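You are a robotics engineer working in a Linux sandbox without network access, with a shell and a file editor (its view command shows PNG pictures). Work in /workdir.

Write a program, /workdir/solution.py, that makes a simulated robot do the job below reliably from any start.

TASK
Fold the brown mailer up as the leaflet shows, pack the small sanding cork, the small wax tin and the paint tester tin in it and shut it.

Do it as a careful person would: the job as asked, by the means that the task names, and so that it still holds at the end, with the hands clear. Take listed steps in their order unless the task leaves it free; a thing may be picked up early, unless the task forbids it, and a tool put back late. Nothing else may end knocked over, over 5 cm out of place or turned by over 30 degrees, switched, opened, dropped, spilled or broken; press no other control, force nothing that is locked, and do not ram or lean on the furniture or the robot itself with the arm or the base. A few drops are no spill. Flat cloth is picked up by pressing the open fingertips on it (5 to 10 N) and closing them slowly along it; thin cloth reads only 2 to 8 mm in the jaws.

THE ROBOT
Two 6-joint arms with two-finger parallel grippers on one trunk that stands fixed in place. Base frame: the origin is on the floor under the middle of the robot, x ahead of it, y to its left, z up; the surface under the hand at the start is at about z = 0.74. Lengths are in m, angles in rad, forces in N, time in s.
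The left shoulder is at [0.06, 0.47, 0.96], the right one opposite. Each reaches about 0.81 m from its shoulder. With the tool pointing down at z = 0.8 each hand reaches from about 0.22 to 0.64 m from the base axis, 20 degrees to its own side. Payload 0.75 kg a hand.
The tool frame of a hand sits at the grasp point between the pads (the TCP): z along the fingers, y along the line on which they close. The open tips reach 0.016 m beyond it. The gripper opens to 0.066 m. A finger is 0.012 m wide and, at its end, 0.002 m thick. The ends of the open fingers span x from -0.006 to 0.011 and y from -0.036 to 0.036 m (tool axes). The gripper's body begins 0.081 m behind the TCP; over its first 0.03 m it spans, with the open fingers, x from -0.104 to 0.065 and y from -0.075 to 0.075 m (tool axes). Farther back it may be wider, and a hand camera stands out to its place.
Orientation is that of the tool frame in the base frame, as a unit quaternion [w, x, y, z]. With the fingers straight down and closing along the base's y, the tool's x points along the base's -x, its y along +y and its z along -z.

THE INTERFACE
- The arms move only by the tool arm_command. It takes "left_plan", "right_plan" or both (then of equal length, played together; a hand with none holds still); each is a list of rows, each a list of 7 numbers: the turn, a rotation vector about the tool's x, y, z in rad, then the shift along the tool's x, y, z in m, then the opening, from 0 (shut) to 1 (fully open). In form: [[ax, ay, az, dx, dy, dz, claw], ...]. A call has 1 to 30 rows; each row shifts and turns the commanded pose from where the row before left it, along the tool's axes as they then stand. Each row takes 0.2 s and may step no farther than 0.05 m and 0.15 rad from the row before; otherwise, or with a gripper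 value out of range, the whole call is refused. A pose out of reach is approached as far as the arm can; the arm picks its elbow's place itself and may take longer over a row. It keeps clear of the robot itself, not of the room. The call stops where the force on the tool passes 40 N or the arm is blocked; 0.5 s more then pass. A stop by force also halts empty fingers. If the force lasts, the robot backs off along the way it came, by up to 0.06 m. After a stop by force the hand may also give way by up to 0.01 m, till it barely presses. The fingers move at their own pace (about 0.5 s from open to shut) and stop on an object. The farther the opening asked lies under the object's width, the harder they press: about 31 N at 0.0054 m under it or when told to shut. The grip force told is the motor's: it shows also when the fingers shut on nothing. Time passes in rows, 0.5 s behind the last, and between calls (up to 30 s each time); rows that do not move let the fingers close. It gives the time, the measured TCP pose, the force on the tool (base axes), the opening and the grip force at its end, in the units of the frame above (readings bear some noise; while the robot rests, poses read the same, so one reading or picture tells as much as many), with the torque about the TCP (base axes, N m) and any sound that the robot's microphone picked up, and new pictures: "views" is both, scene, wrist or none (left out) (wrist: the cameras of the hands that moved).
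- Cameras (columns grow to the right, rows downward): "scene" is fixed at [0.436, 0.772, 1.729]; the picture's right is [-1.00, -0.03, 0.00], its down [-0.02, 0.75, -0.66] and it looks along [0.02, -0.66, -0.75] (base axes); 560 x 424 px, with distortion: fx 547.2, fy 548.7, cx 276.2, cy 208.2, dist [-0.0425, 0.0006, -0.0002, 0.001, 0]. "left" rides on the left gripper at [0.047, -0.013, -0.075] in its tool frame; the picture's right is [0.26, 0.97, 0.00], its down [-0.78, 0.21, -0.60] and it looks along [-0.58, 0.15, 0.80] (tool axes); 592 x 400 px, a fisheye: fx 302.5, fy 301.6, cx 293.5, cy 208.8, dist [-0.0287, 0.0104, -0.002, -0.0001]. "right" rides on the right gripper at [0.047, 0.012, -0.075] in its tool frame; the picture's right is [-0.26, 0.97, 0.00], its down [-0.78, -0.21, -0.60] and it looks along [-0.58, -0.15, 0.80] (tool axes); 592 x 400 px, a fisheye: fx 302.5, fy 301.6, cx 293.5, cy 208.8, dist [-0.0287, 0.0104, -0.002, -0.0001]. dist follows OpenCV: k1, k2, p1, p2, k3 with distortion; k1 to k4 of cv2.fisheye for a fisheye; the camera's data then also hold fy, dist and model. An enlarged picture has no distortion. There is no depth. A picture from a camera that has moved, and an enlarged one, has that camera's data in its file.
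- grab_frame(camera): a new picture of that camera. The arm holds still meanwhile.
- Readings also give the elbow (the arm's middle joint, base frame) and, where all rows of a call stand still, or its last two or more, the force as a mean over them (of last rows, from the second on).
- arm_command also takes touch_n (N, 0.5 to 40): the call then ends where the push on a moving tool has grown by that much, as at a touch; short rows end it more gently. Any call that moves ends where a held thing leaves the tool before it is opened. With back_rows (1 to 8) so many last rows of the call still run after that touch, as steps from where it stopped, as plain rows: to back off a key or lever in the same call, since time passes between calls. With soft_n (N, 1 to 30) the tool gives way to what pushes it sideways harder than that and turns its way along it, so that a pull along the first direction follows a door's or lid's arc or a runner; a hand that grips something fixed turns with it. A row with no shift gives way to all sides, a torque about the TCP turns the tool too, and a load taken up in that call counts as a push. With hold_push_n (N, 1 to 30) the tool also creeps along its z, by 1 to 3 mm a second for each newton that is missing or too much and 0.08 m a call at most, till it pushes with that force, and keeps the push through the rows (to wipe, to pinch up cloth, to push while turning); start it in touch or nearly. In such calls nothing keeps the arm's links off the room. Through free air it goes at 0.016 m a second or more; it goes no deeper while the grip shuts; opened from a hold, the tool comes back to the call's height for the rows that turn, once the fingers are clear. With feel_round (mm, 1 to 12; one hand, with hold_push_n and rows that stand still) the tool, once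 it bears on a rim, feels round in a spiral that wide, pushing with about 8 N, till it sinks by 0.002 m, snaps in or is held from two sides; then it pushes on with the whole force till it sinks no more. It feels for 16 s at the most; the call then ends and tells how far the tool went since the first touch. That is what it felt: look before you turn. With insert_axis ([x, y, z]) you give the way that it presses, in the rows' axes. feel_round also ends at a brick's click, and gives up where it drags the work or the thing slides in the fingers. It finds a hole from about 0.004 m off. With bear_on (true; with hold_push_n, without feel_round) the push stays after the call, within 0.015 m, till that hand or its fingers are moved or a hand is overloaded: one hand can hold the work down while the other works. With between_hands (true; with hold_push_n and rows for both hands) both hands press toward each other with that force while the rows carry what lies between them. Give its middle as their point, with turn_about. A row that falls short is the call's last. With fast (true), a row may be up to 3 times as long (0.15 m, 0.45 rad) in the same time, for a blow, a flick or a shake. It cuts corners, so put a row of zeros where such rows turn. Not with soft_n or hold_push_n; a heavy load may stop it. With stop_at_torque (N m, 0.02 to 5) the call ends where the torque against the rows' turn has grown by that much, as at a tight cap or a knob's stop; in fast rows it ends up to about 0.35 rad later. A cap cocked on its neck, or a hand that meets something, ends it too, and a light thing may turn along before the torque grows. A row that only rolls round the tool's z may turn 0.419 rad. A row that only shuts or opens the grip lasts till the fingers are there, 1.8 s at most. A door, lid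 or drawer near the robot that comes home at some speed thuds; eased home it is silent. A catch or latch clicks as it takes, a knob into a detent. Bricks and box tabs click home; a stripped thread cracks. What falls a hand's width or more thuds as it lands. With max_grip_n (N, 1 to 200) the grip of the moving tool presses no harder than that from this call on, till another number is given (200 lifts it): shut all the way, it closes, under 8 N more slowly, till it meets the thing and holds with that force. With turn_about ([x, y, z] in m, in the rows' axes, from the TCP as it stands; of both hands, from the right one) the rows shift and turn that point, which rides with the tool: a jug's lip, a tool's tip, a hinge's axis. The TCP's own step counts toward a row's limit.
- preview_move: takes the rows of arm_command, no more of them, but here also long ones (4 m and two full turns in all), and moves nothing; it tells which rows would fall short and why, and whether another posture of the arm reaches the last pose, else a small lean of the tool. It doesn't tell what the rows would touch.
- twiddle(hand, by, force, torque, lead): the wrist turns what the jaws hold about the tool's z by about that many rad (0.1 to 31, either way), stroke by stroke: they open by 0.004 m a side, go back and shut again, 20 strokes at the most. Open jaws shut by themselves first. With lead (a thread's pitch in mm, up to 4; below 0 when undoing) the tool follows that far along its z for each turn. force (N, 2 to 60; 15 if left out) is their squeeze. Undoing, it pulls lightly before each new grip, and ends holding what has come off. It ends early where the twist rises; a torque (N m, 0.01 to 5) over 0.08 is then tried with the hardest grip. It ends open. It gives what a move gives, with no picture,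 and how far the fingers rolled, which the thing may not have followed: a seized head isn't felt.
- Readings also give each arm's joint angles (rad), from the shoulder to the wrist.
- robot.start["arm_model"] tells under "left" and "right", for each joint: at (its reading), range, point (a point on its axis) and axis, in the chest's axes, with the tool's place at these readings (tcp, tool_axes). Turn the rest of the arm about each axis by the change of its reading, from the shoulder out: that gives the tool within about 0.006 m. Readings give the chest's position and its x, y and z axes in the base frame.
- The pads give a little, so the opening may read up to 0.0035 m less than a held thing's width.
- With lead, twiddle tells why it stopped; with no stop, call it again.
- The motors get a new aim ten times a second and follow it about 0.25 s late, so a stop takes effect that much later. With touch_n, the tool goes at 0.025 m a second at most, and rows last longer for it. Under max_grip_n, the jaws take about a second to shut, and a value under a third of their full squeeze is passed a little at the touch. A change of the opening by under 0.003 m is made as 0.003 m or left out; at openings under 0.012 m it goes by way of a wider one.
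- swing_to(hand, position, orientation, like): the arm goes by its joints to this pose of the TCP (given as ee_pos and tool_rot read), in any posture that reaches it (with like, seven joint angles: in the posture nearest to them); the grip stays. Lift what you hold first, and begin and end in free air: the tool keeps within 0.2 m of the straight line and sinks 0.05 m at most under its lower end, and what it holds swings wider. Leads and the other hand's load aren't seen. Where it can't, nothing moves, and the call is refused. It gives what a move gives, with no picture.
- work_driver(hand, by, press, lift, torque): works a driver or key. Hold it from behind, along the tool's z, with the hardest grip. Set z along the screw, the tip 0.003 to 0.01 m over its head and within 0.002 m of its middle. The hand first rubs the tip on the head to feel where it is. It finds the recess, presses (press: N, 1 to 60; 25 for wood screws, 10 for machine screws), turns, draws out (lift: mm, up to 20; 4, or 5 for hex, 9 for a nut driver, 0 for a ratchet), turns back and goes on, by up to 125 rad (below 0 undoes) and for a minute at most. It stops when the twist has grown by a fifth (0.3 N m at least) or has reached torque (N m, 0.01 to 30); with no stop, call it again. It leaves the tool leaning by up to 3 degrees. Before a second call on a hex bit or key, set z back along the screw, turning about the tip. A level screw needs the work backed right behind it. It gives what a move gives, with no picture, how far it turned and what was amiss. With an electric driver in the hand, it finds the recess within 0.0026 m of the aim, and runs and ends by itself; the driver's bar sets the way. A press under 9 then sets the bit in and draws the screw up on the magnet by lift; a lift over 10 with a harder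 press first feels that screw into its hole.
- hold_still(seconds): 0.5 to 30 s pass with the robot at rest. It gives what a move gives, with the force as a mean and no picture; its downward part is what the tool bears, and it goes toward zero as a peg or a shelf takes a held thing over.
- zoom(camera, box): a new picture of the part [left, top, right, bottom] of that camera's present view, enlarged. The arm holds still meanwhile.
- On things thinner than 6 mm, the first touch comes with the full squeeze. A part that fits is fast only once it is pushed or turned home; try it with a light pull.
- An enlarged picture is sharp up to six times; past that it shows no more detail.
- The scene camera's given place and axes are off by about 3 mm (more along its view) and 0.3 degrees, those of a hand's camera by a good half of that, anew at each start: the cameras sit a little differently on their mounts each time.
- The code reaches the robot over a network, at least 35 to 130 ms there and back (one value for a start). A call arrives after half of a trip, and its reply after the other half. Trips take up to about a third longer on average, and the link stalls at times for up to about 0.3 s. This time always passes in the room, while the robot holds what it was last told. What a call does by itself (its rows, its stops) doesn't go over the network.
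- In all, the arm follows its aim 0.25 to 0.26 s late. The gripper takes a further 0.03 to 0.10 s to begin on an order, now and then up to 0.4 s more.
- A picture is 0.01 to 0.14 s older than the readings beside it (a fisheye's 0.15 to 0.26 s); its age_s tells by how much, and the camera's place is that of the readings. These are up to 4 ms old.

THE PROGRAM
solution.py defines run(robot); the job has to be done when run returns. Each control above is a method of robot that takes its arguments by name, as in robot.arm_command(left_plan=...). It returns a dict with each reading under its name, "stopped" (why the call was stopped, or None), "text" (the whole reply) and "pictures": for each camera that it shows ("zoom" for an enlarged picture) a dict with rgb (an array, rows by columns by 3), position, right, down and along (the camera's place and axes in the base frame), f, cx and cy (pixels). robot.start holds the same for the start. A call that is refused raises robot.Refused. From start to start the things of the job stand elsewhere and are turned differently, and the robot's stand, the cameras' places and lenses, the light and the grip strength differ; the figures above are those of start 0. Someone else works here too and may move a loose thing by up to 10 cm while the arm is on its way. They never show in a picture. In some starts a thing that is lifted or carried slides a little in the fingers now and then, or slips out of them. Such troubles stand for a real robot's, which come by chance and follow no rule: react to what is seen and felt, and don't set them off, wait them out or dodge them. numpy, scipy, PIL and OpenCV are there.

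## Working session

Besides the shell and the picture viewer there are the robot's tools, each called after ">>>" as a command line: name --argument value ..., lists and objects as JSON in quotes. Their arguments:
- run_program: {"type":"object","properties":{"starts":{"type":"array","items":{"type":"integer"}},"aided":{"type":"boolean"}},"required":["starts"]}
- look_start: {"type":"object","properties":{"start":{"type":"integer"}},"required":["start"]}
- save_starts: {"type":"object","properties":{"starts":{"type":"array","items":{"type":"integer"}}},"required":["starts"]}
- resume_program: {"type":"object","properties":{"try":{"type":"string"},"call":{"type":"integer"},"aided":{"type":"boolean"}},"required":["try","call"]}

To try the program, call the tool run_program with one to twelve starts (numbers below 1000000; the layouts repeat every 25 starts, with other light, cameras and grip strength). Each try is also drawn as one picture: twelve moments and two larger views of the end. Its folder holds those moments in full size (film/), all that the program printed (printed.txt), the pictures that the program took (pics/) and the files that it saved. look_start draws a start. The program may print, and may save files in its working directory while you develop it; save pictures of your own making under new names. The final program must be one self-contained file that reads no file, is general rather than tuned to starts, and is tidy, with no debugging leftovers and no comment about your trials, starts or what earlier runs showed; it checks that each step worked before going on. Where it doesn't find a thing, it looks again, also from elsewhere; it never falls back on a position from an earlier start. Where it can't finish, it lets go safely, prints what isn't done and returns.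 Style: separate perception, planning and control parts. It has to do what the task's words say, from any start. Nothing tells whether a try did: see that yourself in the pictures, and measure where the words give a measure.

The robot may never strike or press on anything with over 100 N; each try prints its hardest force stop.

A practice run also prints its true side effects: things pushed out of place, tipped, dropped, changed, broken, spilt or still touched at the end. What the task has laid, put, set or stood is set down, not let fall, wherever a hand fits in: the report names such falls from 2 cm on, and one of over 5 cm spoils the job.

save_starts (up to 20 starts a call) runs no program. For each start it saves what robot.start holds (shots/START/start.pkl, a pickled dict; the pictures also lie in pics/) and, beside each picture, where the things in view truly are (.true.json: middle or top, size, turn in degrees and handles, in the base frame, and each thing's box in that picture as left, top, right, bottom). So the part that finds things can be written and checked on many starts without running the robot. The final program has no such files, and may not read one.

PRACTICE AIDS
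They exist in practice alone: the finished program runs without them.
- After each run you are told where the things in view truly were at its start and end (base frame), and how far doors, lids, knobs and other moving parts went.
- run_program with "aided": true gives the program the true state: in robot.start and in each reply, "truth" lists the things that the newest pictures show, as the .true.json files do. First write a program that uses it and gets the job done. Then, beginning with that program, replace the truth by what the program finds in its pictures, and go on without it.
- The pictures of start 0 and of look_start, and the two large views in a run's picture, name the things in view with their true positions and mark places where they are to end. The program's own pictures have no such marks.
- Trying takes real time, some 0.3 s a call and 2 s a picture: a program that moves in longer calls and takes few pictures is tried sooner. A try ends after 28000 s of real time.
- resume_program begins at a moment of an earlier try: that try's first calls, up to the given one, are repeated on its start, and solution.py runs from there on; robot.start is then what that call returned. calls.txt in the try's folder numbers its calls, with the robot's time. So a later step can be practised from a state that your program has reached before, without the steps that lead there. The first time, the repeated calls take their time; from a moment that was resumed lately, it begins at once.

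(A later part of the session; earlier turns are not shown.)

```bash
cd /workdir && cat src/d_plan.py
```

```text
# ======================================================================================
# Planning. Strokes are lists of steps for the left hand in the mailer's frame; the right hand
# mirrors them. `end` is BACK or FRONT.
# ======================================================================================

WIDE = 62.0
SKIN = CARD / 2 + 1.0  # from the middle of the card to the middle of a fingertip that touches it
NEAR_BENCH = on_table(305, 0, 0)  # where both hands can work on the mailer while its lid lies flat
BENCH = on_table(428, 0, 0)  # and once the lid is up
SIDE_BENCH = {side: on_table(425, -33 * side, 0) for side in SIDES}
PACKING_BENCH = on_table(420, 42, 0)  # where the left hand reaches down into the box
NIP_FORCE = 7.0
TABLE_EDGE = 285.0  # from here on there is table under a fingertip


def hand(point, tilt, roll, opening=0.0, jaw=0):
    """The step that puts a fingertip (`jaw` +1 or -1), or the middle between both, at `point`.

    The hand leans outward by `tilt`. At `roll` 0 the jaw +1 lies toward the lid and the hand's camera
    outward; at 90 that jaw lies outward and the camera toward the front.
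    """
    upright = np.array([[0, 1.0, 0], [1, 0, 0], [0, 0, -1]])
    R = turn(EX, -tilt) @ turn(EZ, roll) @ upright
    return Step(pose(R, point - R @ (TIP + jaw * (opening / 2 + 1) * EY)), opening)


def pinch(folds, name, point, toward, face=1, opening=0.0, jaw=0):
    """Jaws round a panel, the fingertips at its `point` and pointing `toward` a heading, both as it lay flat.

    With `face` 1 the jaw +1 is on the panel's outside. With a `jaw` given, that one touches the panel.
    """
    z, y = np.array([cosd(toward), sind(toward), 0]), -face * EZ
    R = np.stack([np.cross(y, z), y, z], 1)
    touching = TIP + jaw * max(opening - CARD, 0) / 2 * EY
    return Step(Mailer(None, folds).placement(name) @ pose(R, [*point, CARD / 2] - R @ touching), opening)


def backed_off(step, distance):
    return step.moved(-distance * step.pose[:3, 2])


# ---- looking


def aimed(tips, target, roll):
    """Open jaws at `tips`, with the hand's camera looking past them at `target` (base frame)."""
    ray = unit(np.subtract(target, tips))
    R = turn(EZ, heading(ray) + 90) @ hand(np.zeros(3), np.degrees(np.arccos(-ray[2])), roll).pose[:3, :3] @ turn(EY, 26)
    return Step(pose(R, tips - R @ TIP), FULL_OPENING)


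LOOKOUTS = [step.placed(BENCH) for step in (hand(np.array([-35, 205, 175]), 19, 0, FULL_OPENING),
                                            aimed(np.array([-110, 135, 190]), (0, 15, 55), 0),
                                            hand(np.array([25, 240, 240]), 19, -10, FULL_OPENING))]
ASIDE = hand(np.array([-70, 340, 200]), 19, 0, FULL_OPENING).placed(BENCH)


def calibration_views(side, frame, extra_height):
    """Looks at the blank from postures that differ in every joint."""
    target = apply(frame, [50, 0, 0]) * [1, side, 1]
    origin = np.array([0, max(target[1] * 0.7, -70), TABLE_Z + extra_height])
    views = (((430, 230, 100), 0), ((440, 120, 130), -85), ((370, 30, 150), -40), ((290, 60, 140), 30), ((330, 190, 110), 85))
    steps = [aimed(origin + tips, target, roll).mirrored(side) for tips, roll in views]
    return [step for step in steps if reaches(side, [step, step])]


def looking_down(side, point, height=170.0):
    way = (shoulder(side) - point) * [1, 1, 0]
    tips = point + height * (unit(way) * np.interp(np.linalg.norm(way), [300, 700], [0.18, 1.15]) + EZ)
    return aimed(tips * [1, side, 1], point * [1, side, 1], 0).mirrored(side)


def close_view(point, blocks):
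    """A list with the side and the step from which a hand best sees a point on the table; it may be empty."""
    sides = sorted(SIDES, key=lambda side: -side * (point[1] + 100))
    views = [(side, looking_down(side, point, height)) for height in (125, 170, 230) for side in sides]
    return [(side, step) for side, step in views
            if reaches(side, [step, step]) and hand_gap(step, blocks + FIXED_BLOCKS) > 15][:1]


def search_views(near, blocks):
    """Sides and steps from which the hands see all of the table in reach; the nearest first."""
    aims = [(side, np.array([x, y, TABLE_Z])) for side, x, y in (
        (LEFT, 440, 100), (LEFT, 480, 240), (LEFT, 320, 200), (LEFT, 560, -120), (LEFT, 360, 400), (LEFT, 440, 440),
        (RIGHT, 280, -120), (RIGHT, 600, 40), (RIGHT, 480, -80), (RIGHT, 420, -280))]
    aims.sort(key=lambda aim: np.linalg.norm(aim[1] - near) - 100 * aim[0])
    return [(side, step) for side, point in aims if hand_gap(step := looking_down(side, point), blocks) > 15]


# ---- holding and moving the mailer


def floor_hold():
    return hand([-16, 56, 0], 53, 0, 36).resting_at(CARD).pushing(-20 * EZ)


def flap_hold():
    return hand([0, 140, 0], 45, 0, 60).resting_at(CARD).pushing(-14 * EZ)


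def rim_hold(force=15.0):
    """One fingertip on top of a finished side wall; the other, against its outside, keeps it out of the way of the lid."""
    return hand([0, HALF_WIDTH - 6, WALL + CARD], 68, 90, 15, -1).pushing([0, -force / 4, -force])


def front_hold(folds):
    """A grip on the front wall: as it is taken, and with the wall set upright."""
    leaning, upright = (pinch({"front": wall}, "front", (-88, 35), -32, -1) for wall in (folds["front"], 89.5))
    return upright.placed_like(leaning), upright


def back_ear_hold(folds):
    """A grip on a back ear that keeps the back wall from leaning out under the lid's weight."""
    ear = "back ear", LEFT
    return [flap_held(folds | {"back": wall}, ear, folds[ear]) for wall in (folds["back"], 86)]


def is_near(frame, target, way=15.0, angle=5.0):
    change = inverse(target) @ frame
    return np.hypot(*change[:2, 3]) < way and abs(heading(change[:3, 0])) < angle


def dragging(side, name, frames):
    """Steps (base frame) in which a hand presses on the middle of a flat panel and takes it along; or None."""
    middle = np.array([*(PANELS[name].polygon.min(0) + PANELS[name].polygon.max(0)) / 2, CARD])
    points, halfway = np.array([apply(frame, middle) for frame in frames]), frames[len(frames) // 2]
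    if points[:, 0].min() < TABLE_EDGE:
        return None
    pushes = 3 * unit(np.diff(points, axis=0, prepend=points[:1])) - 6 * EZ
    to_shoulder = heading(apply(inverse(halfway), shoulder(side)) - middle) - 90 * side
    for tilt, swing in ((28, 15), (45, 45), (8, 20), (45, 15), (45, -15)):
        step = hand(np.zeros(3), tilt, 0, 20).mirrored(side).placed(pose(turn(EZ, to_shoulder - side * swing), middle))
        steps = [step.resting_at(CARD).placed(frame).pushing(push) for frame, push in zip(frames, pushes)]
        whole = [backed_off(steps[0], 80)] + steps + [backed_off(steps[-1], 80)]
        if reaches(side, whole) and min(hand_gap(s, [STAND]) for s in whole) > 8:
            return steps
    return None


def drag(mailer, target):
    """For each hand that takes part, steps (base frame) that drag the mailer toward `target`; and where it gets to.

    It takes two hands, far apart, to turn it; while much of the turn is left, they keep it farther from the robot.
    """
    level = [name for name, T in zip(PANELS, mailer.placements())
             if T[2, 2] > cosd(6) and np.ptp(PANELS[name].polygon, axis=0).prod() > 5000]
    start, change = place_of(mailer.frame), place_of(target) - place_of(mailer.frame)
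    change[2] = wrap(change[2])

    def course(way, turning):
        whole = change + np.interp((1 - turning) * abs(change[2]), [10, 60], [0, 65]) * EX
        return [on_table(*start + s * whole * [way, way, turning]) for s in np.linspace(0, 1, 7)]

    for frames in (course(*shares) for shares in ((1, 1), (1, 0.6), (0.7, 0.7), (0.7, 0.35), (0.4, 0.3))):
        ways = [[way for name in level if (way := dragging(side, name, frames))] for side in SIDES]
        options = [(abs(apart - 260) - min(gap, 60), {LEFT: left, RIGHT: right}) for left, right in product(*ways)
                   if (apart := np.linalg.norm(left[0].lowest - right[0].lowest)) > 200
                   and (gap := min(map(arms_gap, left, right))) > 25]
        if options:
            return min(options, key=lambda option: option[0])[1], frames[-1]
    frames = course(1, 0)
    for side, name in product(SIDES, level):
        if way := dragging(side, name, frames):
            return {side: way}, frames[-1]
    raise Trouble("the mailer lies out of reach")


def reaches(side, steps):
    """Whether an arm can go through these steps (base frame) without a twirl of its wrist."""
    joints = [solve_arm(side, blend(a.pose, b.pose, s), 0.03) for a, b in zip(steps, steps[1:]) for s in (0, 0.33, 0.67, 1)]
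    return all(q is not None and q[4] > 0.2 for q in joints) and np.abs(np.diff(joints, axis=0)).max() < 1.5


# ---- lifting flaps off the table


def at_edge(point, tilt=5.0):
    return hand(point, tilt, 90, WIDE, 1)


def nip_arc(start, radius, top):
    """A fingertip that presses against a flap's cut edge carries it up by friction."""
    return [at_edge(start + radius * np.array([0, cosd(a) - 1, sind(a)]), 5 - a / 4)
            .pushing([0, -NIP_FORCE * cosd(a), -NIP_FORCE * sind(a)]) for a in np.linspace(0, top, 5)[1:]]


# ---- front and back wall


def ear_held_low(end, wall, ear=50.0, opening=0.0):
    name = EAR_AT[end], LEFT
    return pinch({WALL_AT[end]: wall, name: ear}, name, (end * 92, 94), -118 if end == BACK else -70, 1, opening, 1)


def under_ear(end):
    """The outer jaw slides under a raised ear as a wedge, and the jaws shut on it."""
    slide = [hand([end * u, v, z], 58, 90, WIDE, 1) for u, v, z in ((82, 146, 12), (82, 141, 3), (84, 124, 3), (90, 102, 5))]
    return slide + [ear_held_low(end, 0, 45, WIDE)] + [ear_held_low(end, 0, 50, w) for w in (50, 40, 30, 20, 10, 0, 0)]


def wall_raised(end, angles):
    return [ear_held_low(end, a, np.interp(a, [0, 60, 80], [50, 40, 30] if end == BACK else [50, 48, 48])) for a in angles]


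def wall_led(end, wall, ear=None):
    """A grip on an ear by which its wall can be bent right over: the ear is turned so that the hand stays aloft."""
    name = EAR_AT[end], LEFT
    if ear is None:
        ear = np.interp(wall, [60, 80, 105, 135], [25, 12, -15, -20])
    toward = -128 if end == BACK else np.interp(wall, [30, 70], [-56, -52])
    return pinch({WALL_AT[end]: wall, name: ear}, name, (end * 90, 106), toward, -end)


def wall_gripped(end, wall, ear):
    return wall_led(end, wall, max(ear, 50 - wall)).placed_like(wall_led(end, wall, ear))


def wall_overbent(end, mailer):
    """Steps (base frame) in which the right hand bends a wall over, and steps that bring it back and onto the bench."""
    halfway = on_table(380, 0, 12) if end == BACK else shifted(BENCH, 12 * EX)

    def led(frame, *angles):
        return wall_led(end, *angles).mirrored(RIGHT).placed(frame)

    over = [led(blend(mailer.frame, halfway, np.interp(angle, [60, 120], [0, 1])), angle)
            for angle in np.linspace(mailer.folds[WALL_AT[end]], 146, 11)[1:]]
    back = [led(halfway, *angles) for angles in ((130,), (118,), (105,), (94, -10), (84, -4))]
    return over, back + [led(BENCH, 84, 2 * end)]


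# ---- ears, wings and tuck flap


class Flap(NamedTuple):
    """How a free flap is gripped to turn it, and how the jaws come at it to crimp its crease."""

    grip: tuple
    toward: tuple  # at the start, the middle and the end of the turn
    face: int
    crimp_toward: float = 0.0
    crimp_radius: float = 0.0
    crimp_force: float = 0.0


FLAPS = {
    ("back ear", LEFT): Flap((85, 111), (-135, -144, -136), 1, -120, 24, 1.5),
    ("front ear", LEFT): Flap((-88, 108), (-16,) * 3, -1, -53, 24, 1.5),
    ("wing", LEFT): Flap((167, 106), (-150,) * 3, 1, -120, 34, 2.5),
    "tuck": Flap((246, 57), (-105,) * 3, -1),
}


def flap_held(folds, name, angle):
    flap = FLAPS[name]
    return pinch(folds | {name: angle}, name, flap.grip, np.interp(angle, [0, 55, 120], flap.toward), flap.face)


def propped(folds, share=1.0):
    """The folds with the front and back wall set nearly upright, or a share of the way there."""
    return folds | {wall: folds[wall] + share * max(84 - folds[wall], 0) for wall in WALL_AT.values()}


def flap_turned(folds, name, low, top):
    return [flap_held(propped(folds, s), name, low + s * (top - low)) for s in np.linspace(0, 1, 7)]


def crimp(folds, name):
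    """One jaw sweeps a flap round from behind; then both press it down on the panel that bears it."""
    panel, flap = PANELS[name], FLAPS[name]
    foot, radius = panel.hinge + flap.grip[0] * EX, flap.crimp_radius

    def sweep(angle):
        height = radius * sind(angle) - SKIN * cosd(angle)
        opening = height + np.interp(angle, [102, 125], [10, 2.3])
        point = foot + (radius * cosd(angle) + SKIN * sind(angle)) * panel.outward
        step = pinch({}, "floor", point[:2], flap.crimp_toward, flap.face, opening).moved((height - opening / 2 - 1) * EZ)
        push = -flap.crimp_force * np.clip((angle - folds[name]) / 50, 0, 1) * panel.outward
        upright, leaning = (step.pushing(push).placed(Mailer(None, propped(folds, share)).placement(panel.parent))
                            for share in (1, np.interp(angle, [102, 140], [0, 1])))
        return upright.placed_like(leaning).pushing(upright.push)

    return [sweep(angle) for angle in (*np.linspace(min(folds[name] - 30, 60), 102, 5), 122, 140, 157, 172)]


# ---- side walls


def on_inner(outer, top, inner):
    """Where (v, z) a fingertip touches the outside of the inner wall."""
    mailer = Mailer(None, {("outer", LEFT): outer, ("top", LEFT): top, ("inner", LEFT): inner})
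    return apply(mailer.placement(("inner", LEFT)), [0, INNER_V + 20, -1])[1:]


def side_lift(mailer, side):
    """How high the free edge of a side stands."""
    return apply(mailer.placement(("inner", side)), [0, side * INNER_END_V, 0])[2]


def side_raised():
    """The outer jaw slides under the inner wall, raises the side and lays the inner wall level."""

    def outer_jaw(place, lean):
        point = np.array([-15.0, *place])
        return hand(point, 58 - lean / 3, 90, WIDE, 1).placed(turn_about(point, EY, -lean))

    slide = [outer_jaw(place, 0) for place in ((222, 12), (217, 3), (195, 3), (172, 4))]
    return slide + [outer_jaw(on_inner(*folds), folds[0] / 9) for folds in (
        (10, 12, 12), (30, 10, 10), (50, 10, 10), (70, 12, 12), (90, 16, 14), (91, 32, 18), (91, 48, 22), (91, 62, 26))]


def astride(place, tilt, opening, jaw):
    """The jaws on either side of a side wall, with the inner (+1) or outer (-1) fingertip at `place` (v, z)."""
    point = np.array([-18.0, *place])
    return hand(point, tilt, -90, opening, jaw).placed(turn_about(point, EY, -7))


def side_pinched(height, opening):
    return astride((HALF_WIDTH + SKIN, height), 0, opening, -1)


def side_rolled(folds):
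    """Strokes in which the jaws stand a side up, tip its inner wall into the box and go down wide on either side of it.

    A side that is curled already is stood up by the outer jaw, any other by the inner one.
    """
    if folds["top", LEFT] + folds["inner", LEFT] > 72:
        tipping = [astride((v, 41), 24, WIDE, -1) for v in (155, 130, 112)]
        closing = [astride((103, 43), 21, 52, -1), astride((95, 45), 16, 40, -1)]
    else:
        tipping = [astride(on_inner(*angles), 12, WIDE, 1)
                   for angles in ((40, 15, 5), (65, 25, 10), (88, 40, 20), (88, 62, 28), (86, 72, 40))]
        closing = [astride(on_inner(88, 72, 40), 12, opening, 1) for opening in (50, 40)]
    sinking = [astride((HALF_WIDTH + SKIN + 1, z), tilt, opening, -1)
               for z, tilt, opening in ((48, 10, 29), (42, 6, 26), (34, 2, 26), (24, 0, 30), (18, 0, 33), (10, 0, 35))]
    return tipping, closing, sinking[:2], sinking[2:]


def side_gathered():
    return [side_pinched(10, opening) for opening in (29, 23, 17, 9.6)]


def side_rubbed():
    """The jaws close lightly and rub the inner wall down, so that its tabs sink into their slots."""
    return [side_pinched(15, 9.6)] * 4 + [side_pinched(2, 9.6)]


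def side_eased():
    return [side_pinched(height, 14) for height in (10, 15, 15)]


def side_released():
    return [side_pinched(15, 10).opened(22), astride((85, 76), 14, 0, 1).opened(22)]


# ---- lid


def lid_led(lid, tuck, reach):
    """One fingertip on the outside of the lid, and one pushing on that of the tuck flap, `reach` from their crease."""
    mailer = Mailer(None, {"back": 90, "lid": lid, "tuck": tuck})
    on_lid = apply(mailer.placement("lid"), [TUCK_U - 12 - reach / 3, 0, -0.5])
    on_tuck = apply(mailer.placement("tuck"), [TUCK_U + reach, 0, -0.5])
    lean = np.interp(lid, [12, 54], [70, 9])
    y = unit(on_lid - on_tuck)
    z = cosd(lean) * np.cross(EY, y) - sind(lean) * EY
    R = np.stack([np.cross(y, z), y, z], 1)
    spring = max(tuck - 60, 0) / 30 * mailer.placement("tuck")[:3, 2]
    return Step(pose(R, (on_lid + on_tuck) / 2 - R @ (TIP + 5 * EX)), np.linalg.norm(on_lid - on_tuck), spring)


def lid_pressed(lid, opening=0.0):
    point = apply(Mailer(None, {"back": 90, "lid": lid}).placement("lid"), [TUCK_U - 18, 0, -1])
    return hand(point, 11, 0, opening, 1)


def lid_tucked(lid, tuck):
    """Brings the lid down while it curls the tuck flap in, until that is behind the front wall."""
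    stages = [(22, 56, 40), (34, 76, 39), (42, 98, 38), (49, 116, 37), (62, 119, 35), (68, 115, 30), (73, 109, 23)]
    return ([lid_led(lid, tuck - 10, 38)] + [lid_led(max(a, lid), max(b, tuck), reach) for a, b, reach in stages]
            + [lid_led(74, 60, 20), lid_pressed(76, 20)])


def lid_opened(folds, low, top):
    return [flap_held(folds | {"lid": lid}, "tuck", folds["tuck"]) for lid in np.linspace(low, top, 7)]


# ---- things


class Berth(NamedTuple):
    """Where a thing is set down in the box, how the hand leans meanwhile, and how far it is then pushed outward."""

    u: float
    v: float
    yaw: float
    tilt: float
    outward: float


BERTHS = {CORK: Berth(2, -28, 0, 16, 24), WAX: Berth(-14, 24, 0, 5, 26), PAINT: Berth(23, 8, -20, 27, 0)}
PARKING_YAW = 60.0
PARKING = [on_table(x, y, PARKING_YAW) for x in range(330, 451, 20) for y in range(400, 526, 25)]
HANDOVER = [on_table(x, y, 40) for x in range(320, 421, 25) for y in range(20, 146, 25)]
LOW_CARRY, HIGH_CARRY = 38.0, 80.0
REACHING_LEANS = [(0, 0), (-15, 0), (-30, 0), (-42, 0), (-47, 1), (-47, -1)]


def at_thing(yaw, tilt, askew=0):
    """Jaws round a thing, in its frame. The hand leans back from the heading `yaw` by `tilt`, and to one side if `askew`."""
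    R = turn(EZ, yaw + 14 * askew) @ turn(EX, -13 * askew) @ turn(EY, -tilt) @ turn(EX, 180)
    return Step(pose(R, -R @ TIP), 0.0).resting_at(6 + 3 * abs(askew))


def thing_block(thing, place):
    return block(place, (-thing.length / 2, -thing.width / 2, 0), (thing.length / 2, thing.width / 2, thing.height))


def in_the_way(place):
    """Whether a thing lies where the blank or the hands will pass while the mailer is folded."""
    return place[1, 3] < 370


def in_the_box(place, mailer):
    return np.all(np.abs(apply(inverse(mailer.frame), place[:3, 3])) < [HALF_DEPTH, HALF_WIDTH, WALL / 2])


def grasps(thing, place, side, leans, blocks):
    """The ways for a hand to take a thing, best first, as steps in the thing's frame."""
    options = []
    for tilt, askew in leans:
        for yaw in range(0, 360, 15 if thing.is_round else 180):
            grasp = at_thing(yaw, tilt, askew)
            step = grasp.placed(place).opened(FULL_OPENING)
            if reaches(side, [hovering(step), step, step.moved(LOW_CARRY * EZ)]):
                twist = abs(wrap(heading(step.pose[:3, 0]) - PARKING_YAW))
                crowding = max(10 - hand_gap(step, blocks + [STAND]), 0)
                options.append((abs(tilt) / 15 + 3 * abs(askew) + twist / 500 + crowding, grasp))
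    return [grasp for _, grasp in sorted(options, key=lambda option: option[0])]


def hovering(step, height=65.0):
    return backed_off(step, height).opened(FULL_OPENING)


def transfer(thing, place, side, spots, blocks):
    """Steps (base frame) that take a thing from its place to the first of the `spots` that will do; or None."""
    for grasp in grasps(thing, place, side, REACHING_LEANS, blocks):
        start = grasp.placed(place)
        for spot in spots:
            ends = [grasp.placed(spot @ pose(turn(EZ, yaw))) for yaw in range(0, 360, 45 if thing.is_round else 180)]
            for end in sorted(ends, key=lambda step: -step.pose[:3, 1] @ start.pose[:3, 1]):
                steps = [start, start.moved(LOW_CARRY * EZ), end.moved(LOW_CARRY * EZ), end]
                if hand_gap(end.opened(FULL_OPENING), blocks + [STAND]) > 5 and reaches(side, steps):
                    return steps
    return None


def stowing(thing, place, frame, blocks):
    """Steps (base frame) in which the left hand takes a thing from its place to its berth in the box; or None."""
    berth = BERTHS[thing]
    end = at_thing(berth.yaw, berth.tilt).moved([berth.u, berth.v, CARD])
    beside = end.moved([-15 - berth.u, 155 - berth.v, 0])
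    lift, way = HIGH_CARRY, [end.moved([-20 * sind(berth.tilt), 0, HIGH_CARRY]), end]
    if apply(inverse(frame), place[:3, 3])[1] > 155:
        lift, way = LOW_CARRY, [beside.moved(LOW_CARRY * EZ), beside.moved(HIGH_CARRY * EZ)] + way
    for grasp in grasps(thing, place, LEFT, [(berth.tilt, 0)], blocks):
        steps = [grasp.placed(place), grasp.placed(place).moved(lift * EZ)] + [step.placed(frame) for step in way]
        if reaches(LEFT, steps):
            return steps
    return None


def pushed_out(step, berth):
    """The inner finger pushes a thing toward the side wall, while the hand leans away from that wall."""
    sign = np.sign(berth.v)
    inner_tip = apply(step.pose, TIP) - sign * step.opening / 2 * EY
    return step.placed(turn_about(inner_tip, EX, sign * berth.outward * 0.75)).moved(sign * berth.outward * EY)
```

```bash
cd /workdir && cat src/d_room.py src/e_control.py
```

```text
# ---- finding a way through free air


def _hand_shape():
    """Spheres (x, y, z, radius) that cover the hand, and for each the jaw that it rides on."""
    finger = [(3, 1.5, 13, 4.5), (2, 3.5, 4, 7), (1, 7, -8, 10), (-1, 11, -22, 14),
              (-9, 14, -40, 13), (9, 14, -40, 13), (-14, 16, -62, 15), (14, 16, -62, 15)]
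    spheres = [(x, jaw * y, z, r, jaw) for jaw in (1, -1) for x, y, z, r in finger]
    spheres += [(0, y, -88, 22, 0) for y in range(-60, 61, 24)] + [(0, 0, z, 36, 0) for z in (-120, -155, -195)]
    spheres += [(52, y, -81, 17, 0) for y in (-12, 12)] + [(-90, 0, -118, 35, 0), (-45, 0, -112, 18, 0)]
    return np.array(spheres, float)


HAND_SPHERES = _hand_shape()
LINK_SPHERES = np.arange(60.0, 301.0, 60.0)  # along the forearm from the wrist, and along the upper arm from the shoulder
ARM_RADII = np.r_[HAND_SPHERES[:, 3], np.full(2 * len(LINK_SPHERES), 40.0)]


def hand_spheres(step):
    return apply(step.pose, HAND_SPHERES[:, :3] + np.outer(HAND_SPHERES[:, 4], step.opening / 2 * EY))


def arm_spheres(linkage, q, opening):
    axes, points, T = _links(linkage.side, q + linkage.offsets)
    forearm = points[3] - np.outer(LINK_SPHERES, axes[3])
    upper_arm = points[1] + np.outer(LINK_SPHERES, turn(axes[1], np.degrees(q[1])) @ EZ)
    return apply(linkage.base, np.vstack([hand_spheres(Step(T, opening)), forearm, upper_arm]))


def arms_gap(left, right):
    """How near the arms come to each other with the hands at these steps."""
    a, b = (arm_spheres(Linkage(side, None), solve_arm(side, step.pose), step.opening)
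            for side, step in zip(SIDES, (left, right)))
    return (cdist(a, b) - ARM_RADII - ARM_RADII[:, None]).min()


def hand_gap(step, blocks):
    centres = hand_spheres(step)
    beyond = [np.maximum(np.abs(apply(inverse(frame), centres)) - half, 0) for frame, half in blocks]
    return min(((np.linalg.norm(b, axis=1) - HAND_SPHERES[:, 3]).min() for b in beyond), default=np.inf)


def block(frame, low, high):
    """An obstacle: the pose of its middle and its half sizes."""
    low, high = np.array(low, float), np.array(high, float)
    return frame @ pose(p=(low + high) / 2), (high - low) / 2


def mailer_blocks(mailer):
    return [block(mailer.frame @ mailer.placement(name), [*panel.polygon.min(0), 0], [*panel.polygon.max(0), CARD])
            for name, panel in PANELS.items()]


TABLE = block(np.eye(4), (-500, -1500, 0), (1500, 1500, TABLE_Z))
STAND = block(np.eye(4), (-200, -700, 770), (195, 700, 848))  # the robot's own
BACK_OF_TABLE = block(np.eye(4), (660, -1500, 0), (1500, 1500, TABLE_Z + 300))
FIXED_BLOCKS = [TABLE, STAND, BACK_OF_TABLE]


class Room:
    """What one arm has to keep clear of."""

    def __init__(self, linkage, opening, blocks, other_arm):
        self.linkage, self.opening, self.other_arm = linkage, opening, other_arm
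        self.into = np.array([inverse(frame) for frame, _ in FIXED_BLOCKS + blocks])
        self.half = np.array([half for _, half in FIXED_BLOCKS + blocks])

    def gaps(self, way):
        """For each posture, how far the arm is from each fixed block, from the loose ones and from the other arm."""
        centres = np.array([arm_spheres(self.linkage, q, self.opening) for q in way])
        local = (centres.reshape(-1, 3) @ self.into[:, :3, :3].reshape(-1, 3).T).reshape(*centres.shape[:2], -1, 3)
        beyond = np.maximum(np.abs(local + self.into[:, :3, 3]) - self.half, 0)
        to_fixed, to_loose = np.hsplit((np.sqrt((beyond**2).sum(3)) - ARM_RADII[:, None]).min(1), [len(FIXED_BLOCKS)])
        to_arm = (cdist(centres.reshape(-1, 3), self.other_arm) - ARM_RADII).min(1).reshape(len(way), -1) - ARM_RADII
        return np.c_[to_fixed, to_loose.min(1, initial=1e3), to_arm.min(1)]

    def way(self, start, goal, wanted=20.0):
        """Joint angles, row by row, from `start` to `goal`: a short way that keeps its distance."""
        end_gaps = self.gaps([start, goal])

        def judge(vias):
            way = joint_rows([start, *vias, goal])
            rows = np.arange(len(way))[:, None]
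            due = np.minimum(wanted, np.minimum(end_gaps[0] + 3 * rows, end_gaps[1] + 3 * rows[::-1]))
            gaps = self.gaps(way)
            lack = np.maximum(due - gaps, 0)
            blocked = np.any(gaps < np.minimum(end_gaps.min(0) - 3, 2))
            return len(way) + (lack**2).sum() / 10 + 50 * blocked, lack.max(), blocked, vias

        best = judge([])
        rng = np.random.default_rng(0)
        for attempt in range(400):
            if best[1] < 4 and not best[2] and (attempt == 0 or attempt > 80):
                break
            if attempt % 2 and len(best[3]):
                vias = best[3] + rng.normal(0, 0.06, (2, 6))
            else:
                vias = np.linspace(start, goal, 6)[[1, 4]] + rng.normal(0, 0.2, (2, 6)) - [0, 0.15, 0, 0, 0, 0]
            best = min(best, judge(np.clip(vias, TRAVEL_LOW, TRAVEL_HIGH)), key=lambda verdict: verdict[0])
        if best[2]:
            raise Trouble(f"there is no free way for the {NAME[self.linkage.side]} hand")
        return joint_rows([start, *best[3], goal])


TRAVEL_LOW, TRAVEL_HIGH = JOINT_LOW + 0.2, JOINT_HIGH - [0.2, 0.05, 0.05, 0.2, 0.2, 0.2]


def joint_rows(corners):
    rows = [corners[0]]
    for a, b in zip(corners, corners[1:]):
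        rows += list(np.linspace(a, b, 2 + int((np.abs(b - a) * [18, 18, 14, 8, 9, 7]).max()))[1:])
    return np.array(rows)


# ======================================================================================
# Control
# ======================================================================================


class Servo:
    """How far a command must lead the soft, sticky joints. A Kalman filter refines it in free air.

    The state: the error of the reckoned command pose, then for each joint a factor on its friction,
    a factor on its sag, and a drifting remainder.
    """

    FRICTION = np.array([2.0, 1.3, 3.0, 2.0, 4.0, 2.0]) / 1000
    FRICTION_PER_LEVER = np.array([0.0, 2.75, 1.3, 3.0, 3.0, 0.0]) / 1e5
    SAG_PER_LEVER = np.array([0.0, 4.35, 2.4, 8.0, 8.0, 0.0]) / 1e5
    STIFFNESS = np.array([70.0, 300.0, 250.0, 20.0, 100.0, 10.0]) * 1000  # N mm per rad
    NOISE = np.repeat([0.7, 0.004], 3)
    DRIFT = np.repeat([0.0, 0.0, 0.0, 0.0004], 6)

    def __init__(self, side, q):
        self.side = side
        self.factors = np.repeat([1.0, 1.0, 0.0], 6)
        self.covariance = np.diag(np.repeat([0.0, 0.2, 0.2, 0.001], 6) ** 2)
        self.restart(q)

    def restart(self, q):
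        """Takes the pose at `q` as a rough guess of the robot's present command."""
        self.aim, self.sense, self.strain = q, np.zeros(6), np.zeros(6)
        self.command = forward(self.side, q)
        self.anchor = self.command[:3, 3]
        self.covariance[:6], self.covariance[:, :6] = 0.0, 0.0
        self.covariance[:6, :6] = np.diag(np.repeat([6.0, 0.025], 3) ** 2)

    def _lead_terms(self):
        lever = jacobian(self.side, self.aim, [0, 0, -130])[2]
        friction = self.sense * (self.FRICTION + self.FRICTION_PER_LEVER * np.abs(lever))
        return np.hstack([np.diag(friction), np.diag(self.SAG_PER_LEVER * lever), np.eye(6)])

    def command_for(self, aim, push):
        strain = jacobian(self.side, aim)[:3].T @ push / self.STIFFNESS
        self.sense = np.clip(self.sense + (aim - self.aim + 0.15 * (strain - self.strain)) / 0.0006, -1, 1)
        self.aim, self.strain = aim, strain
        return forward(self.side, aim + self._lead_terms() @ self.factors + strain)

    def learn(self, q):
        """Takes in where the joints came to rest after a move through free air."""
        J = jacobian(self.side, q)
        spread = np.eye(6)
        spread[:3, 3:] = np.cross(np.eye(3), apply(self.command, TIP) - self.anchor).T
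        H = np.hstack([spread, -J @ self._lead_terms()])
        P = self.covariance + np.diag(self.DRIFT**2)
        S = H @ P @ H.T + np.diag(self.NOISE**2)
        surprise = J @ (q - self.aim)
        if surprise @ np.linalg.solve(S, surprise) > 60:
            self.covariance = P + np.diag((3 * self.DRIFT) ** 2)
            return
        gain = np.linalg.solve(S, H @ P).T
        change = gain @ surprise
        self.covariance = P - gain @ S @ gain.T
        self.factors += change[6:]
        self.command = shifted(nudge(change) @ shifted(self.command, -self.anchor), self.anchor)


class Arm:
    """One arm: its readings, its calibration and the step that it was last sent to."""

    def __init__(self, side, reply):
        self.side = side
        self.read(reply)
        self.linkage = Linkage(side, inverse(forward(side, self.q)) @ View.reported_frame(reply["pictures"][NAME[side]]))
        self.servo = Servo(side, self.q)
        self.opening, self.push = self.width, np.zeros(3)

    def read(self, reply):
        name, s = NAME[self.side], -self.side
        q = np.array(reply[name + "_joint angles"])[[0, 1, 3, 4, 5, 6]] * [s, 1, 1, s, 1, s]
        missing = 1000 * np.array(reply[name + "_ee_pos"]) - forward(self.side, q)[:3, 3]
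        self.q = q + np.linalg.pinv(jacobian(self.side, q, np.zeros(3))[:3]) @ missing
        self.width = 1000 * reply[name + "_width"]

    @property
    def pose(self):
        return self.linkage.tool(self.q)

    @property
    def goal(self):
        return Step(self.linkage.tool(self.servo.aim), self.opening, self.push)

    @property
    def spheres(self):
        return arm_spheres(self.linkage, self.q, self.width)

    @property
    def miss(self):
        """From where the fingertips were sent to where they are."""
        return apply(self.pose, TIP) - apply(self.goal.pose, TIP)

    def command_for(self, step):
        self.opening, self.push = step.opening, step.push
        return self.servo.command_for(self.linkage.joints(step.pose), step.push)

    def row_to(self, command):
        change = inverse(self.servo.command) @ command
        self.servo.command = command
        claw = np.clip(self.opening / FULL_OPENING, 0, 1)
        return [float(x) for x in (*rotvec(change[:3, :3]), *change[:3, 3] / 1000, claw)]

    def stopped(self):
        """A stop leaves the arm at rest where it is, under a command that has to be guessed anew."""
        self.servo.restart(self.q)
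        self.servo.command = self.servo.command_for(self.q, np.zeros(3))
        self.push = np.zeros(3)


def rows_between(A, B, speed, turn_speed=0.13):
    way = np.linalg.norm(apply(B, TIP) - apply(A, TIP))
    angle = np.linalg.norm(rotvec(A[:3, :3].T @ B[:3, :3]))
    return max(1, int(np.ceil(max(way / speed, angle / turn_speed))))


class Rig:
    """Moves the hands along true poses, given in the base frame."""

    def __init__(self, robot):
        self.robot = robot
        self.arms = {side: Arm(side, robot.start) for side in SIDES}
        self.clicks = 0
        self.scene = View(robot.start["pictures"]["scene"])
        self.whites = {}
        self.calibration = Calibration({side: arm.linkage for side, arm in self.arms.items()}, self.scene.frame)

    def calibrate(self, calibration):
        self.calibration, self.scene.frame = calibration, calibration.scene
        for side, arm in self.arms.items():
            arm.linkage = calibration.arms[side]

    def move(self, side, steps, speed=12.0, free=False, carrying=False):
        self.follow({side: steps}, speed, free, carrying)

    def follow(self, paths, speed=12.0, free=False, carrying=False):
        """Takes each hand in `paths` straight from step to step, all in time; `speed` is in mm a row.

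        `free` says that the hands touch nothing at the end.
        """
        dense = {side: [self.arms[side].goal] for side in paths}
        for steps in zip(*paths.values()):
            legs = [(dense[side][-1], step) for side, step in zip(paths, steps)]
            rows = max(rows_between(a.pose, b.pose, speed) for a, b in legs)
            for side, (a, b) in zip(paths, legs):
                dense[side] += [a.toward(b, (i + 1) / rows) for i in range(rows)]
        self._play({side: steps[1:] for side, steps in dense.items()}, free, carrying)

    def travel(self, side, step, blocks, carrying=False):
        """Takes a hand through free air to its step, round the `blocks` and the other arm."""
        arm, other = self.arms[side], self.arms[-side]
        if np.allclose(step.pose, arm.goal.pose, atol=1e-3) and step.opening == arm.opening:
            return
        room = Room(arm.linkage, max(step.opening, arm.width), blocks, other.spheres)
        way = room.way(arm.servo.aim, arm.linkage.joints(step.pose))
        self._play({side: [Step(arm.linkage.tool(q), step.opening) for q in way[1:]]}, True, carrying)

    def wait(self, seconds):
        self._read(self.robot.hold_still(seconds=seconds))

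    def hand_view(self, side):
        return self._view(self.robot.grab_frame(camera=NAME[side])["pictures"][NAME[side]], side, self.arms[side].q)

    def scene_view(self, point, radius):
        """The scene camera's view, enlarged to show what lies within `radius` of a point."""
        scene = self.scene
        half = radius * scene.focal / np.linalg.norm(point - scene.frame[:3, 3]) * [1, 0.75]
        corners = np.clip(scene.project(point) + [-half, half], 0, scene.rgb.shape[1::-1])
        reply = self.robot.zoom(camera="scene", box=[int(c) for c in corners.ravel()])
        return self._view(reply["pictures"]["zoom"], None, None)

    def _view(self, picture, side, q):
        spheres = {arm.side: arm.spheres for arm in self.arms.values()}
        view = View(picture, self.calibration.camera(side, q), self.whites.get(side), spheres, side, q)
        self.whites[side] = view.white
        return view

    def _play(self, paths, free, carrying):
        arms = [self.arms[side] for side in paths]
        for arm in arms:
            for step in paths[arm.side]:
                arm.linkage.joints(step.pose)
        plans, step_of_row = {arm.side: [] for arm in arms}, []
        for number, steps in enumerate(zip(*paths.values())):
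            aims = [arm.servo.aim for arm in arms]
            legs = [(arm.servo.command, arm.command_for(step)) for arm, step in zip(arms, steps)]
            swing = np.abs(np.subtract(aims, [arm.servo.aim for arm in arms])).max()
            rows = max(1 + int(swing / 0.25), *(rows_between(A, B, 45.0, 0.148) for A, B in legs))
            step_of_row += [number] * rows
            for arm, (A, B) in zip(arms, legs):
                plans[arm.side] += [arm.row_to(blend(A, B, (i + 1) / rows)) for i in range(rows)]
        for first in range(0, len(step_of_row), 30):
            reply = self.robot.arm_command(**{NAME[side] + "_plan": plan[first:first + 30] for side, plan in plans.items()})
            self._read(reply)
            why = reply["stopped"] or (re.search("from this posture|out of reach", reply["text"]) and "the arm could not follow")
            if why:
                rest = {side: [arm.goal] * (step_of_row[-1] + 1) for side, arm in self.arms.items()} | paths
                for arm in self.arms.values():
                    arm.stopped()
                # Card that slides through loose jaws is reported as a lost load, too.
                if "left the tool" not in why or carrying:
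                    raise Trouble(why)
                reached = step_of_row[first + int(re.search(r"row (\d+)", why)[1]) - 1]
                return self._play({side: steps[reached:] for side, steps in rest.items()}, False, carrying)
        if free:
            for arm in arms:
                arm.servo.learn(arm.q)

    def _read(self, reply):
        self.clicks += str(reply.get("heard")).count("click")
        for arm in self.arms.values():
            arm.read(reply)
```

```bash
cd /workdir && sed -n 1,300p src/f_job.py
```

```text
# ======================================================================================
# The job
# ======================================================================================


class Unfinished(Exception):
    """The job has to be given up."""

    def __init__(self, what):
        super().__init__(f"could not {what}")


class Hands:
    """The hands at the table: how they move about the work, hold it, look at it and carry things."""

    def __init__(self, robot):
        self.rig = Rig(robot)
        self.calibrator = Calibrator(self.rig.calibration)
        self.mailer = None
        self.places = {}
        self.holds = {}  # for a hand that holds the mailer, the name of its hold

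    def achieve(self, what, done, act, tries=4):
        """Repeats an action until its aim is seen to be reached."""
        for _ in range(tries):
            if done():
                return
            try:
                act()
            except Trouble as trouble:
                print(f"While trying to {what}: {trouble}.")
                self.let_go()
                self.look(self.mailer.free_folds())
        if not done():
            raise Unfinished(what)

    # ---- moving; steps are given for the left hand in the mailer's frame

    def in_base(self, side, step):
        return step.mirrored(side).placed(self.mailer.frame)

    def now(self, side):
        arm = self.rig.arms[side]
        return Step(inverse(self.mailer.frame) @ arm.pose, arm.opening).mirrored(side)

    def thing_blocks(self, but=None):
        return [thing_block(thing, place) for thing, place in self.places.items() if thing != but]

    def blocks(self):
        return (mailer_blocks(self.mailer) if self.mailer else []) + self.thing_blocks()

    def do(self, side, steps, speed=12.0, free=False):
        self.rig.move(side, [self.in_base(side, step) for step in steps], speed, free)
        if np.linalg.norm(self.rig.arms[side].miss) > 22:
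            raise Trouble(f"the {NAME[side]} hand ended far from its aim")

    def travel(self, side, step):
        self.release(side)
        self.rig.travel(side, self.in_base(side, step), self.blocks())

    def stand_aside(self, side):
        self.rig.travel(side, ASIDE.mirrored(side), self.blocks())

    def approach(self, side, step, distance=70.0):
        self.travel(side, backed_off(step, distance).moved(distance / 3 * EZ))
        self.do(side, [backed_off(step, distance / 2), step], 25, free=True)

    def withdraw(self, side, distance=70.0, opening=None):
        step = self.now(side)
        if opening is not None:
            step = step.opened(opening)
            self.do(side, [step])
        self.do(side, [backed_off(step, distance / 2), backed_off(step, distance).moved(distance / 3 * EZ)], 25, free=True)

    def press(self, side, step):
        """Sets the fingertips down and leaves them pushing. Returns how much higher than planned they rest."""
        self.approach(side, step.moved(10 * EZ))
        self.do(side, [step.moved(EZ), step.pushing(6 * unit(step.push))], 5)
        higher = self.now(side).lowest[2] - step.lowest[2]
        self.do(side, [step.moved(higher * EZ).pushing(step.push)])
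        return higher

    # ---- holding

    def hold_down(self, side, hold):
        slid_off = self.rig.arms[side].miss[2] < -5
        if self.holds.get(side) != hold.__name__ or slid_off:
            self.release(*SIDES)
            self.press(side, hold())
            self.holds[side] = hold.__name__
            self.look()

    def hold_panel(self, side, name, grip, force, frame=None):
        """Grips a standing panel, takes the mailer to `frame` by it, and bears down on it."""
        if self.holds.get(side) != name:
            self.release(*SIDES)
            first, last = grip(self.mailer.folds_from(side))
            self.approach(side, first.opened(26))
            self.do(side, [first])
            self.holds[side] = name
            if frame is not None:
                self.mailer = self.mailer.at(frame)
            self.do(side, [last, last.pushing(-force * EZ)], 15)

    def release(self, *sides):
        holding = [side for side in sides if side in self.holds]
        for side in holding:
            self.lift_off(side)
        if holding:
            self.look()

    def lift_off(self, side):
        self.holds.pop(side, None)
        self.do(side, [self.now(side)])
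        step = self.now(side).opened(max(self.rig.arms[side].opening, 26))
        self.do(side, [step, step.moved(6 * EZ)], 6)
        self.withdraw(side)

    def let_go(self):
        """Opens both hands and draws them back from wherever they are."""
        self.holds = {}
        for side, arm in self.rig.arms.items():
            if self.mailer and self.now(side).lowest[2] < 190:
                try:
                    self.withdraw(side, 60, min(arm.width + 16, FULL_OPENING))
                except Trouble as trouble:
                    print(f"While letting go: {trouble}.")

    # ---- looking

    def views_from(self, lookout):
        """What the scene camera shows, and the cameras of the free hands from a lookout."""
        free = [side for side in SIDES if side not in self.holds]
        for side in free:
            self.rig.travel(side, lookout.mirrored(side), self.blocks())
        self.rig.wait(0.5)
        region = (apply(self.mailer.frame, [20, 0, 50]), 270) if self.mailer else (BENCH[:3, 3], 1000)
        return [self.rig.hand_view(side) for side in free] + [self.rig.scene_view(*region)]

    def view_from(self, side, step):
        self.rig.travel(side, step, self.blocks())
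        self.rig.wait(0.5)
        return self.rig.hand_view(side)

    def find_blank(self):
        for lookout in LOOKOUTS:
            frame = find_blank(self.views_from(lookout))
            if frame is not None:
                self.mailer = Mailer(frame)
                return
        raise Unfinished("find the mailer")

    def calibrate(self, extra_height):
        """Learns from views of the flat blank where the joints and the cameras truly are."""
        views = self.views_from(LOOKOUTS[0])
        for side in SIDES:
            self.stand_aside(-side)
            views += [self.view_from(side, step) for step in calibration_views(side, self.mailer.frame, extra_height)]
        self.rig.calibrate(self.calibrator.refined(views, self.mailer.frame))
        self.look()

    def look(self, hoped=()):
        """Measures the mailer anew. If the folds that were worked on do not stand as hoped, it looks from elsewhere, too."""
        hoped, views = dict(hoped), []
        self.mailer = expected = self.mailer.folded(hoped)
        for lookout in LOOKOUTS:
            new_views = self.views_from(lookout)
            seen = fit_mailer(views + new_views, expected, list(hoped))
            self.mailer = seen or self.mailer
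            if seen and (views or seen.differs(hoped) < 14):
                return
            views = new_views if seen else []
        if self.mailer is expected:
            raise Trouble("the mailer cannot be made out")

    def seek(self, things, side):
        """Finds things anew: first from where the hand on `side` stands, then from all over the table."""
        stations = [(side, self.rig.arms[side].goal)] + search_views(self.places.get(things[0], BENCH)[:3, 3], self.blocks())
        missing, hints = list(things), []
        while missing:
            if not stations:
                raise Unfinished("find the " + " and the ".join(thing.name for thing in missing))
            side, step = stations.pop(0)
            self.stand_aside(-side)
            view = self.view_from(side, step)
            for thing in tuple(missing):
                place, sure = find_thing(thing, view)
                if sure:
                    self.places[thing] = place
                    missing.remove(thing)
                elif place is not None and sum(is_near(place, hint, 30, 360) for hint in hints) < 2 and len(hints) < 12:
                    hints.append(place)
                    stations = close_view(place[:3, 3], self.blocks()) + stations

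    # ---- carrying

    def home_in(self, thing, side, plan):
        """Brings the open jaws to just above a thing, and looks on the way whether it still lies there. Returns the plan."""

        def hover(height):
            steps = plan(self.places[thing])
            if steps is None:
                raise Trouble(f"there is no way to carry the {thing.name} from where it lies")
            self.rig.travel(side, hovering(steps[0], height), self.blocks())
            return steps

        def seen_in_place(height):
            aimed_at = self.places[thing]
            hover(height)
            self.seek([thing], side)
            return is_near(self.places[thing], aimed_at, 15, 360)

        for _ in range(4):
            if seen_in_place(65) and seen_in_place(thing.height + 6):
                return hover(thing.height + 6)
        raise Trouble(f"the {thing.name} is never where it was last seen")

    def carry(self, thing, side, plan):
        """Takes a thing along the steps (base frame) that `plan` makes for its place. Returns the last, with the jaws eased."""
        rig, arm = self.rig, self.rig.arms[side]
        grip, *way, end = self.home_in(thing, side, plan)
        rig.move(side, [hovering(grip, thing.height - 14)], 5)
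        if arm.miss[2] > 5:
            raise Trouble(f"a finger came down on top of the {thing.name}")
        rig.move(side, [hovering(grip, 0)], 5, free=True)
        rig.move(side, [grip, grip])
        if abs(arm.width - thing.width) > 7:
            raise Trouble(f"the jaws missed the {thing.name}")
        try:
            rig.move(side, way + [end.moved(12 * EZ)], 22, carrying=True)
        except Trouble:
            if arm.width > thing.width / 2:
                rig.move(side, [arm.goal.resting_at(way[-1].lowest[2]), grip.resting_at(way[-1].lowest[2]), grip], carrying=True)
            raise
        rig.move(side, [end], 6)
        rig.move(side, [end.opened(thing.width + 8)])
        return arm.goal


class Job(Hands):
    """The stages of the job, in the order of the leaflet."""

    def stages(self):
        return {
            "find the mailer and the things": self.survey,
            "make room for folding": self.make_room,
            "stand the back and front wall up": self.fold_walls,
            "fold the ears in": self.fold_ears,
            "roll the sides over and lock them": self.fold_sides,
            "pack the things": self.pack_things,
            "shut the lid": self.shut,
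        }

    def survey(self):
        self.find_blank()
        self.calibrate(50)
        self.seek(THINGS, LEFT)

    def make_room(self):
        for thing in sorted(THINGS, key=lambda thing: -self.places[thing][1, 3]):
            self.achieve(f"set the {thing.name} aside",
                         lambda: not in_the_way(self.places[thing]), lambda: self.set_aside(thing), 6)
        self.bring_to(NEAR_BENCH)
        self.calibrate(0)

    def fold_walls(self):
        for end in (BACK, FRONT):
            self.fold(WALL_AT[end], 72, lambda: self.stand_wall_up(end))
            self.bring_to(BENCH)

    def fold_ears(self):
        for side in (RIGHT, LEFT):
            self.bring_to(BENCH)
            self.fold_flaps(side, [(EAR_AT[end], side) for end in (BACK, FRONT)], flap_hold, 80)

    def fold_sides(self):
        for side in (LEFT, RIGHT):
            self.achieve(f"lock the {NAME[side]} side", lambda: side in self.mailer.locked, lambda: self.lock_side(side), 5)

    def pack_things(self):
        for thing in THINGS:
            self.achieve(f"pack the {thing.name}",
                         lambda: in_the_box(self.places[thing], self.mailer), lambda: self.pack(thing), 6)

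    def shut(self):
        self.bring_to(PACKING_BENCH)
        for side in (RIGHT, LEFT):
            self.fold_flaps(side, [("wing", side)], rim_hold, 84)
        self.fold("tuck", 40, lambda: self.turn_flap(LEFT, "tuck", rim_hold, 95, 10))
        self.fold("lid", 84, self.shut_lid)

    def fold(self, name, least, act, tries=4):
        self.achieve(f"fold the {label(name)}", lambda: self.mailer.folds[name] >= least, act, tries)

    # ---- making room

    def set_aside(self, thing):
        """Parks a thing beside the work; one that lies too far off for that is first brought nearer."""
        blocks = self.thing_blocks(but=thing)
        for side, spots in ((LEFT, PARKING), (LEFT, HANDOVER), (RIGHT, HANDOVER)):
```

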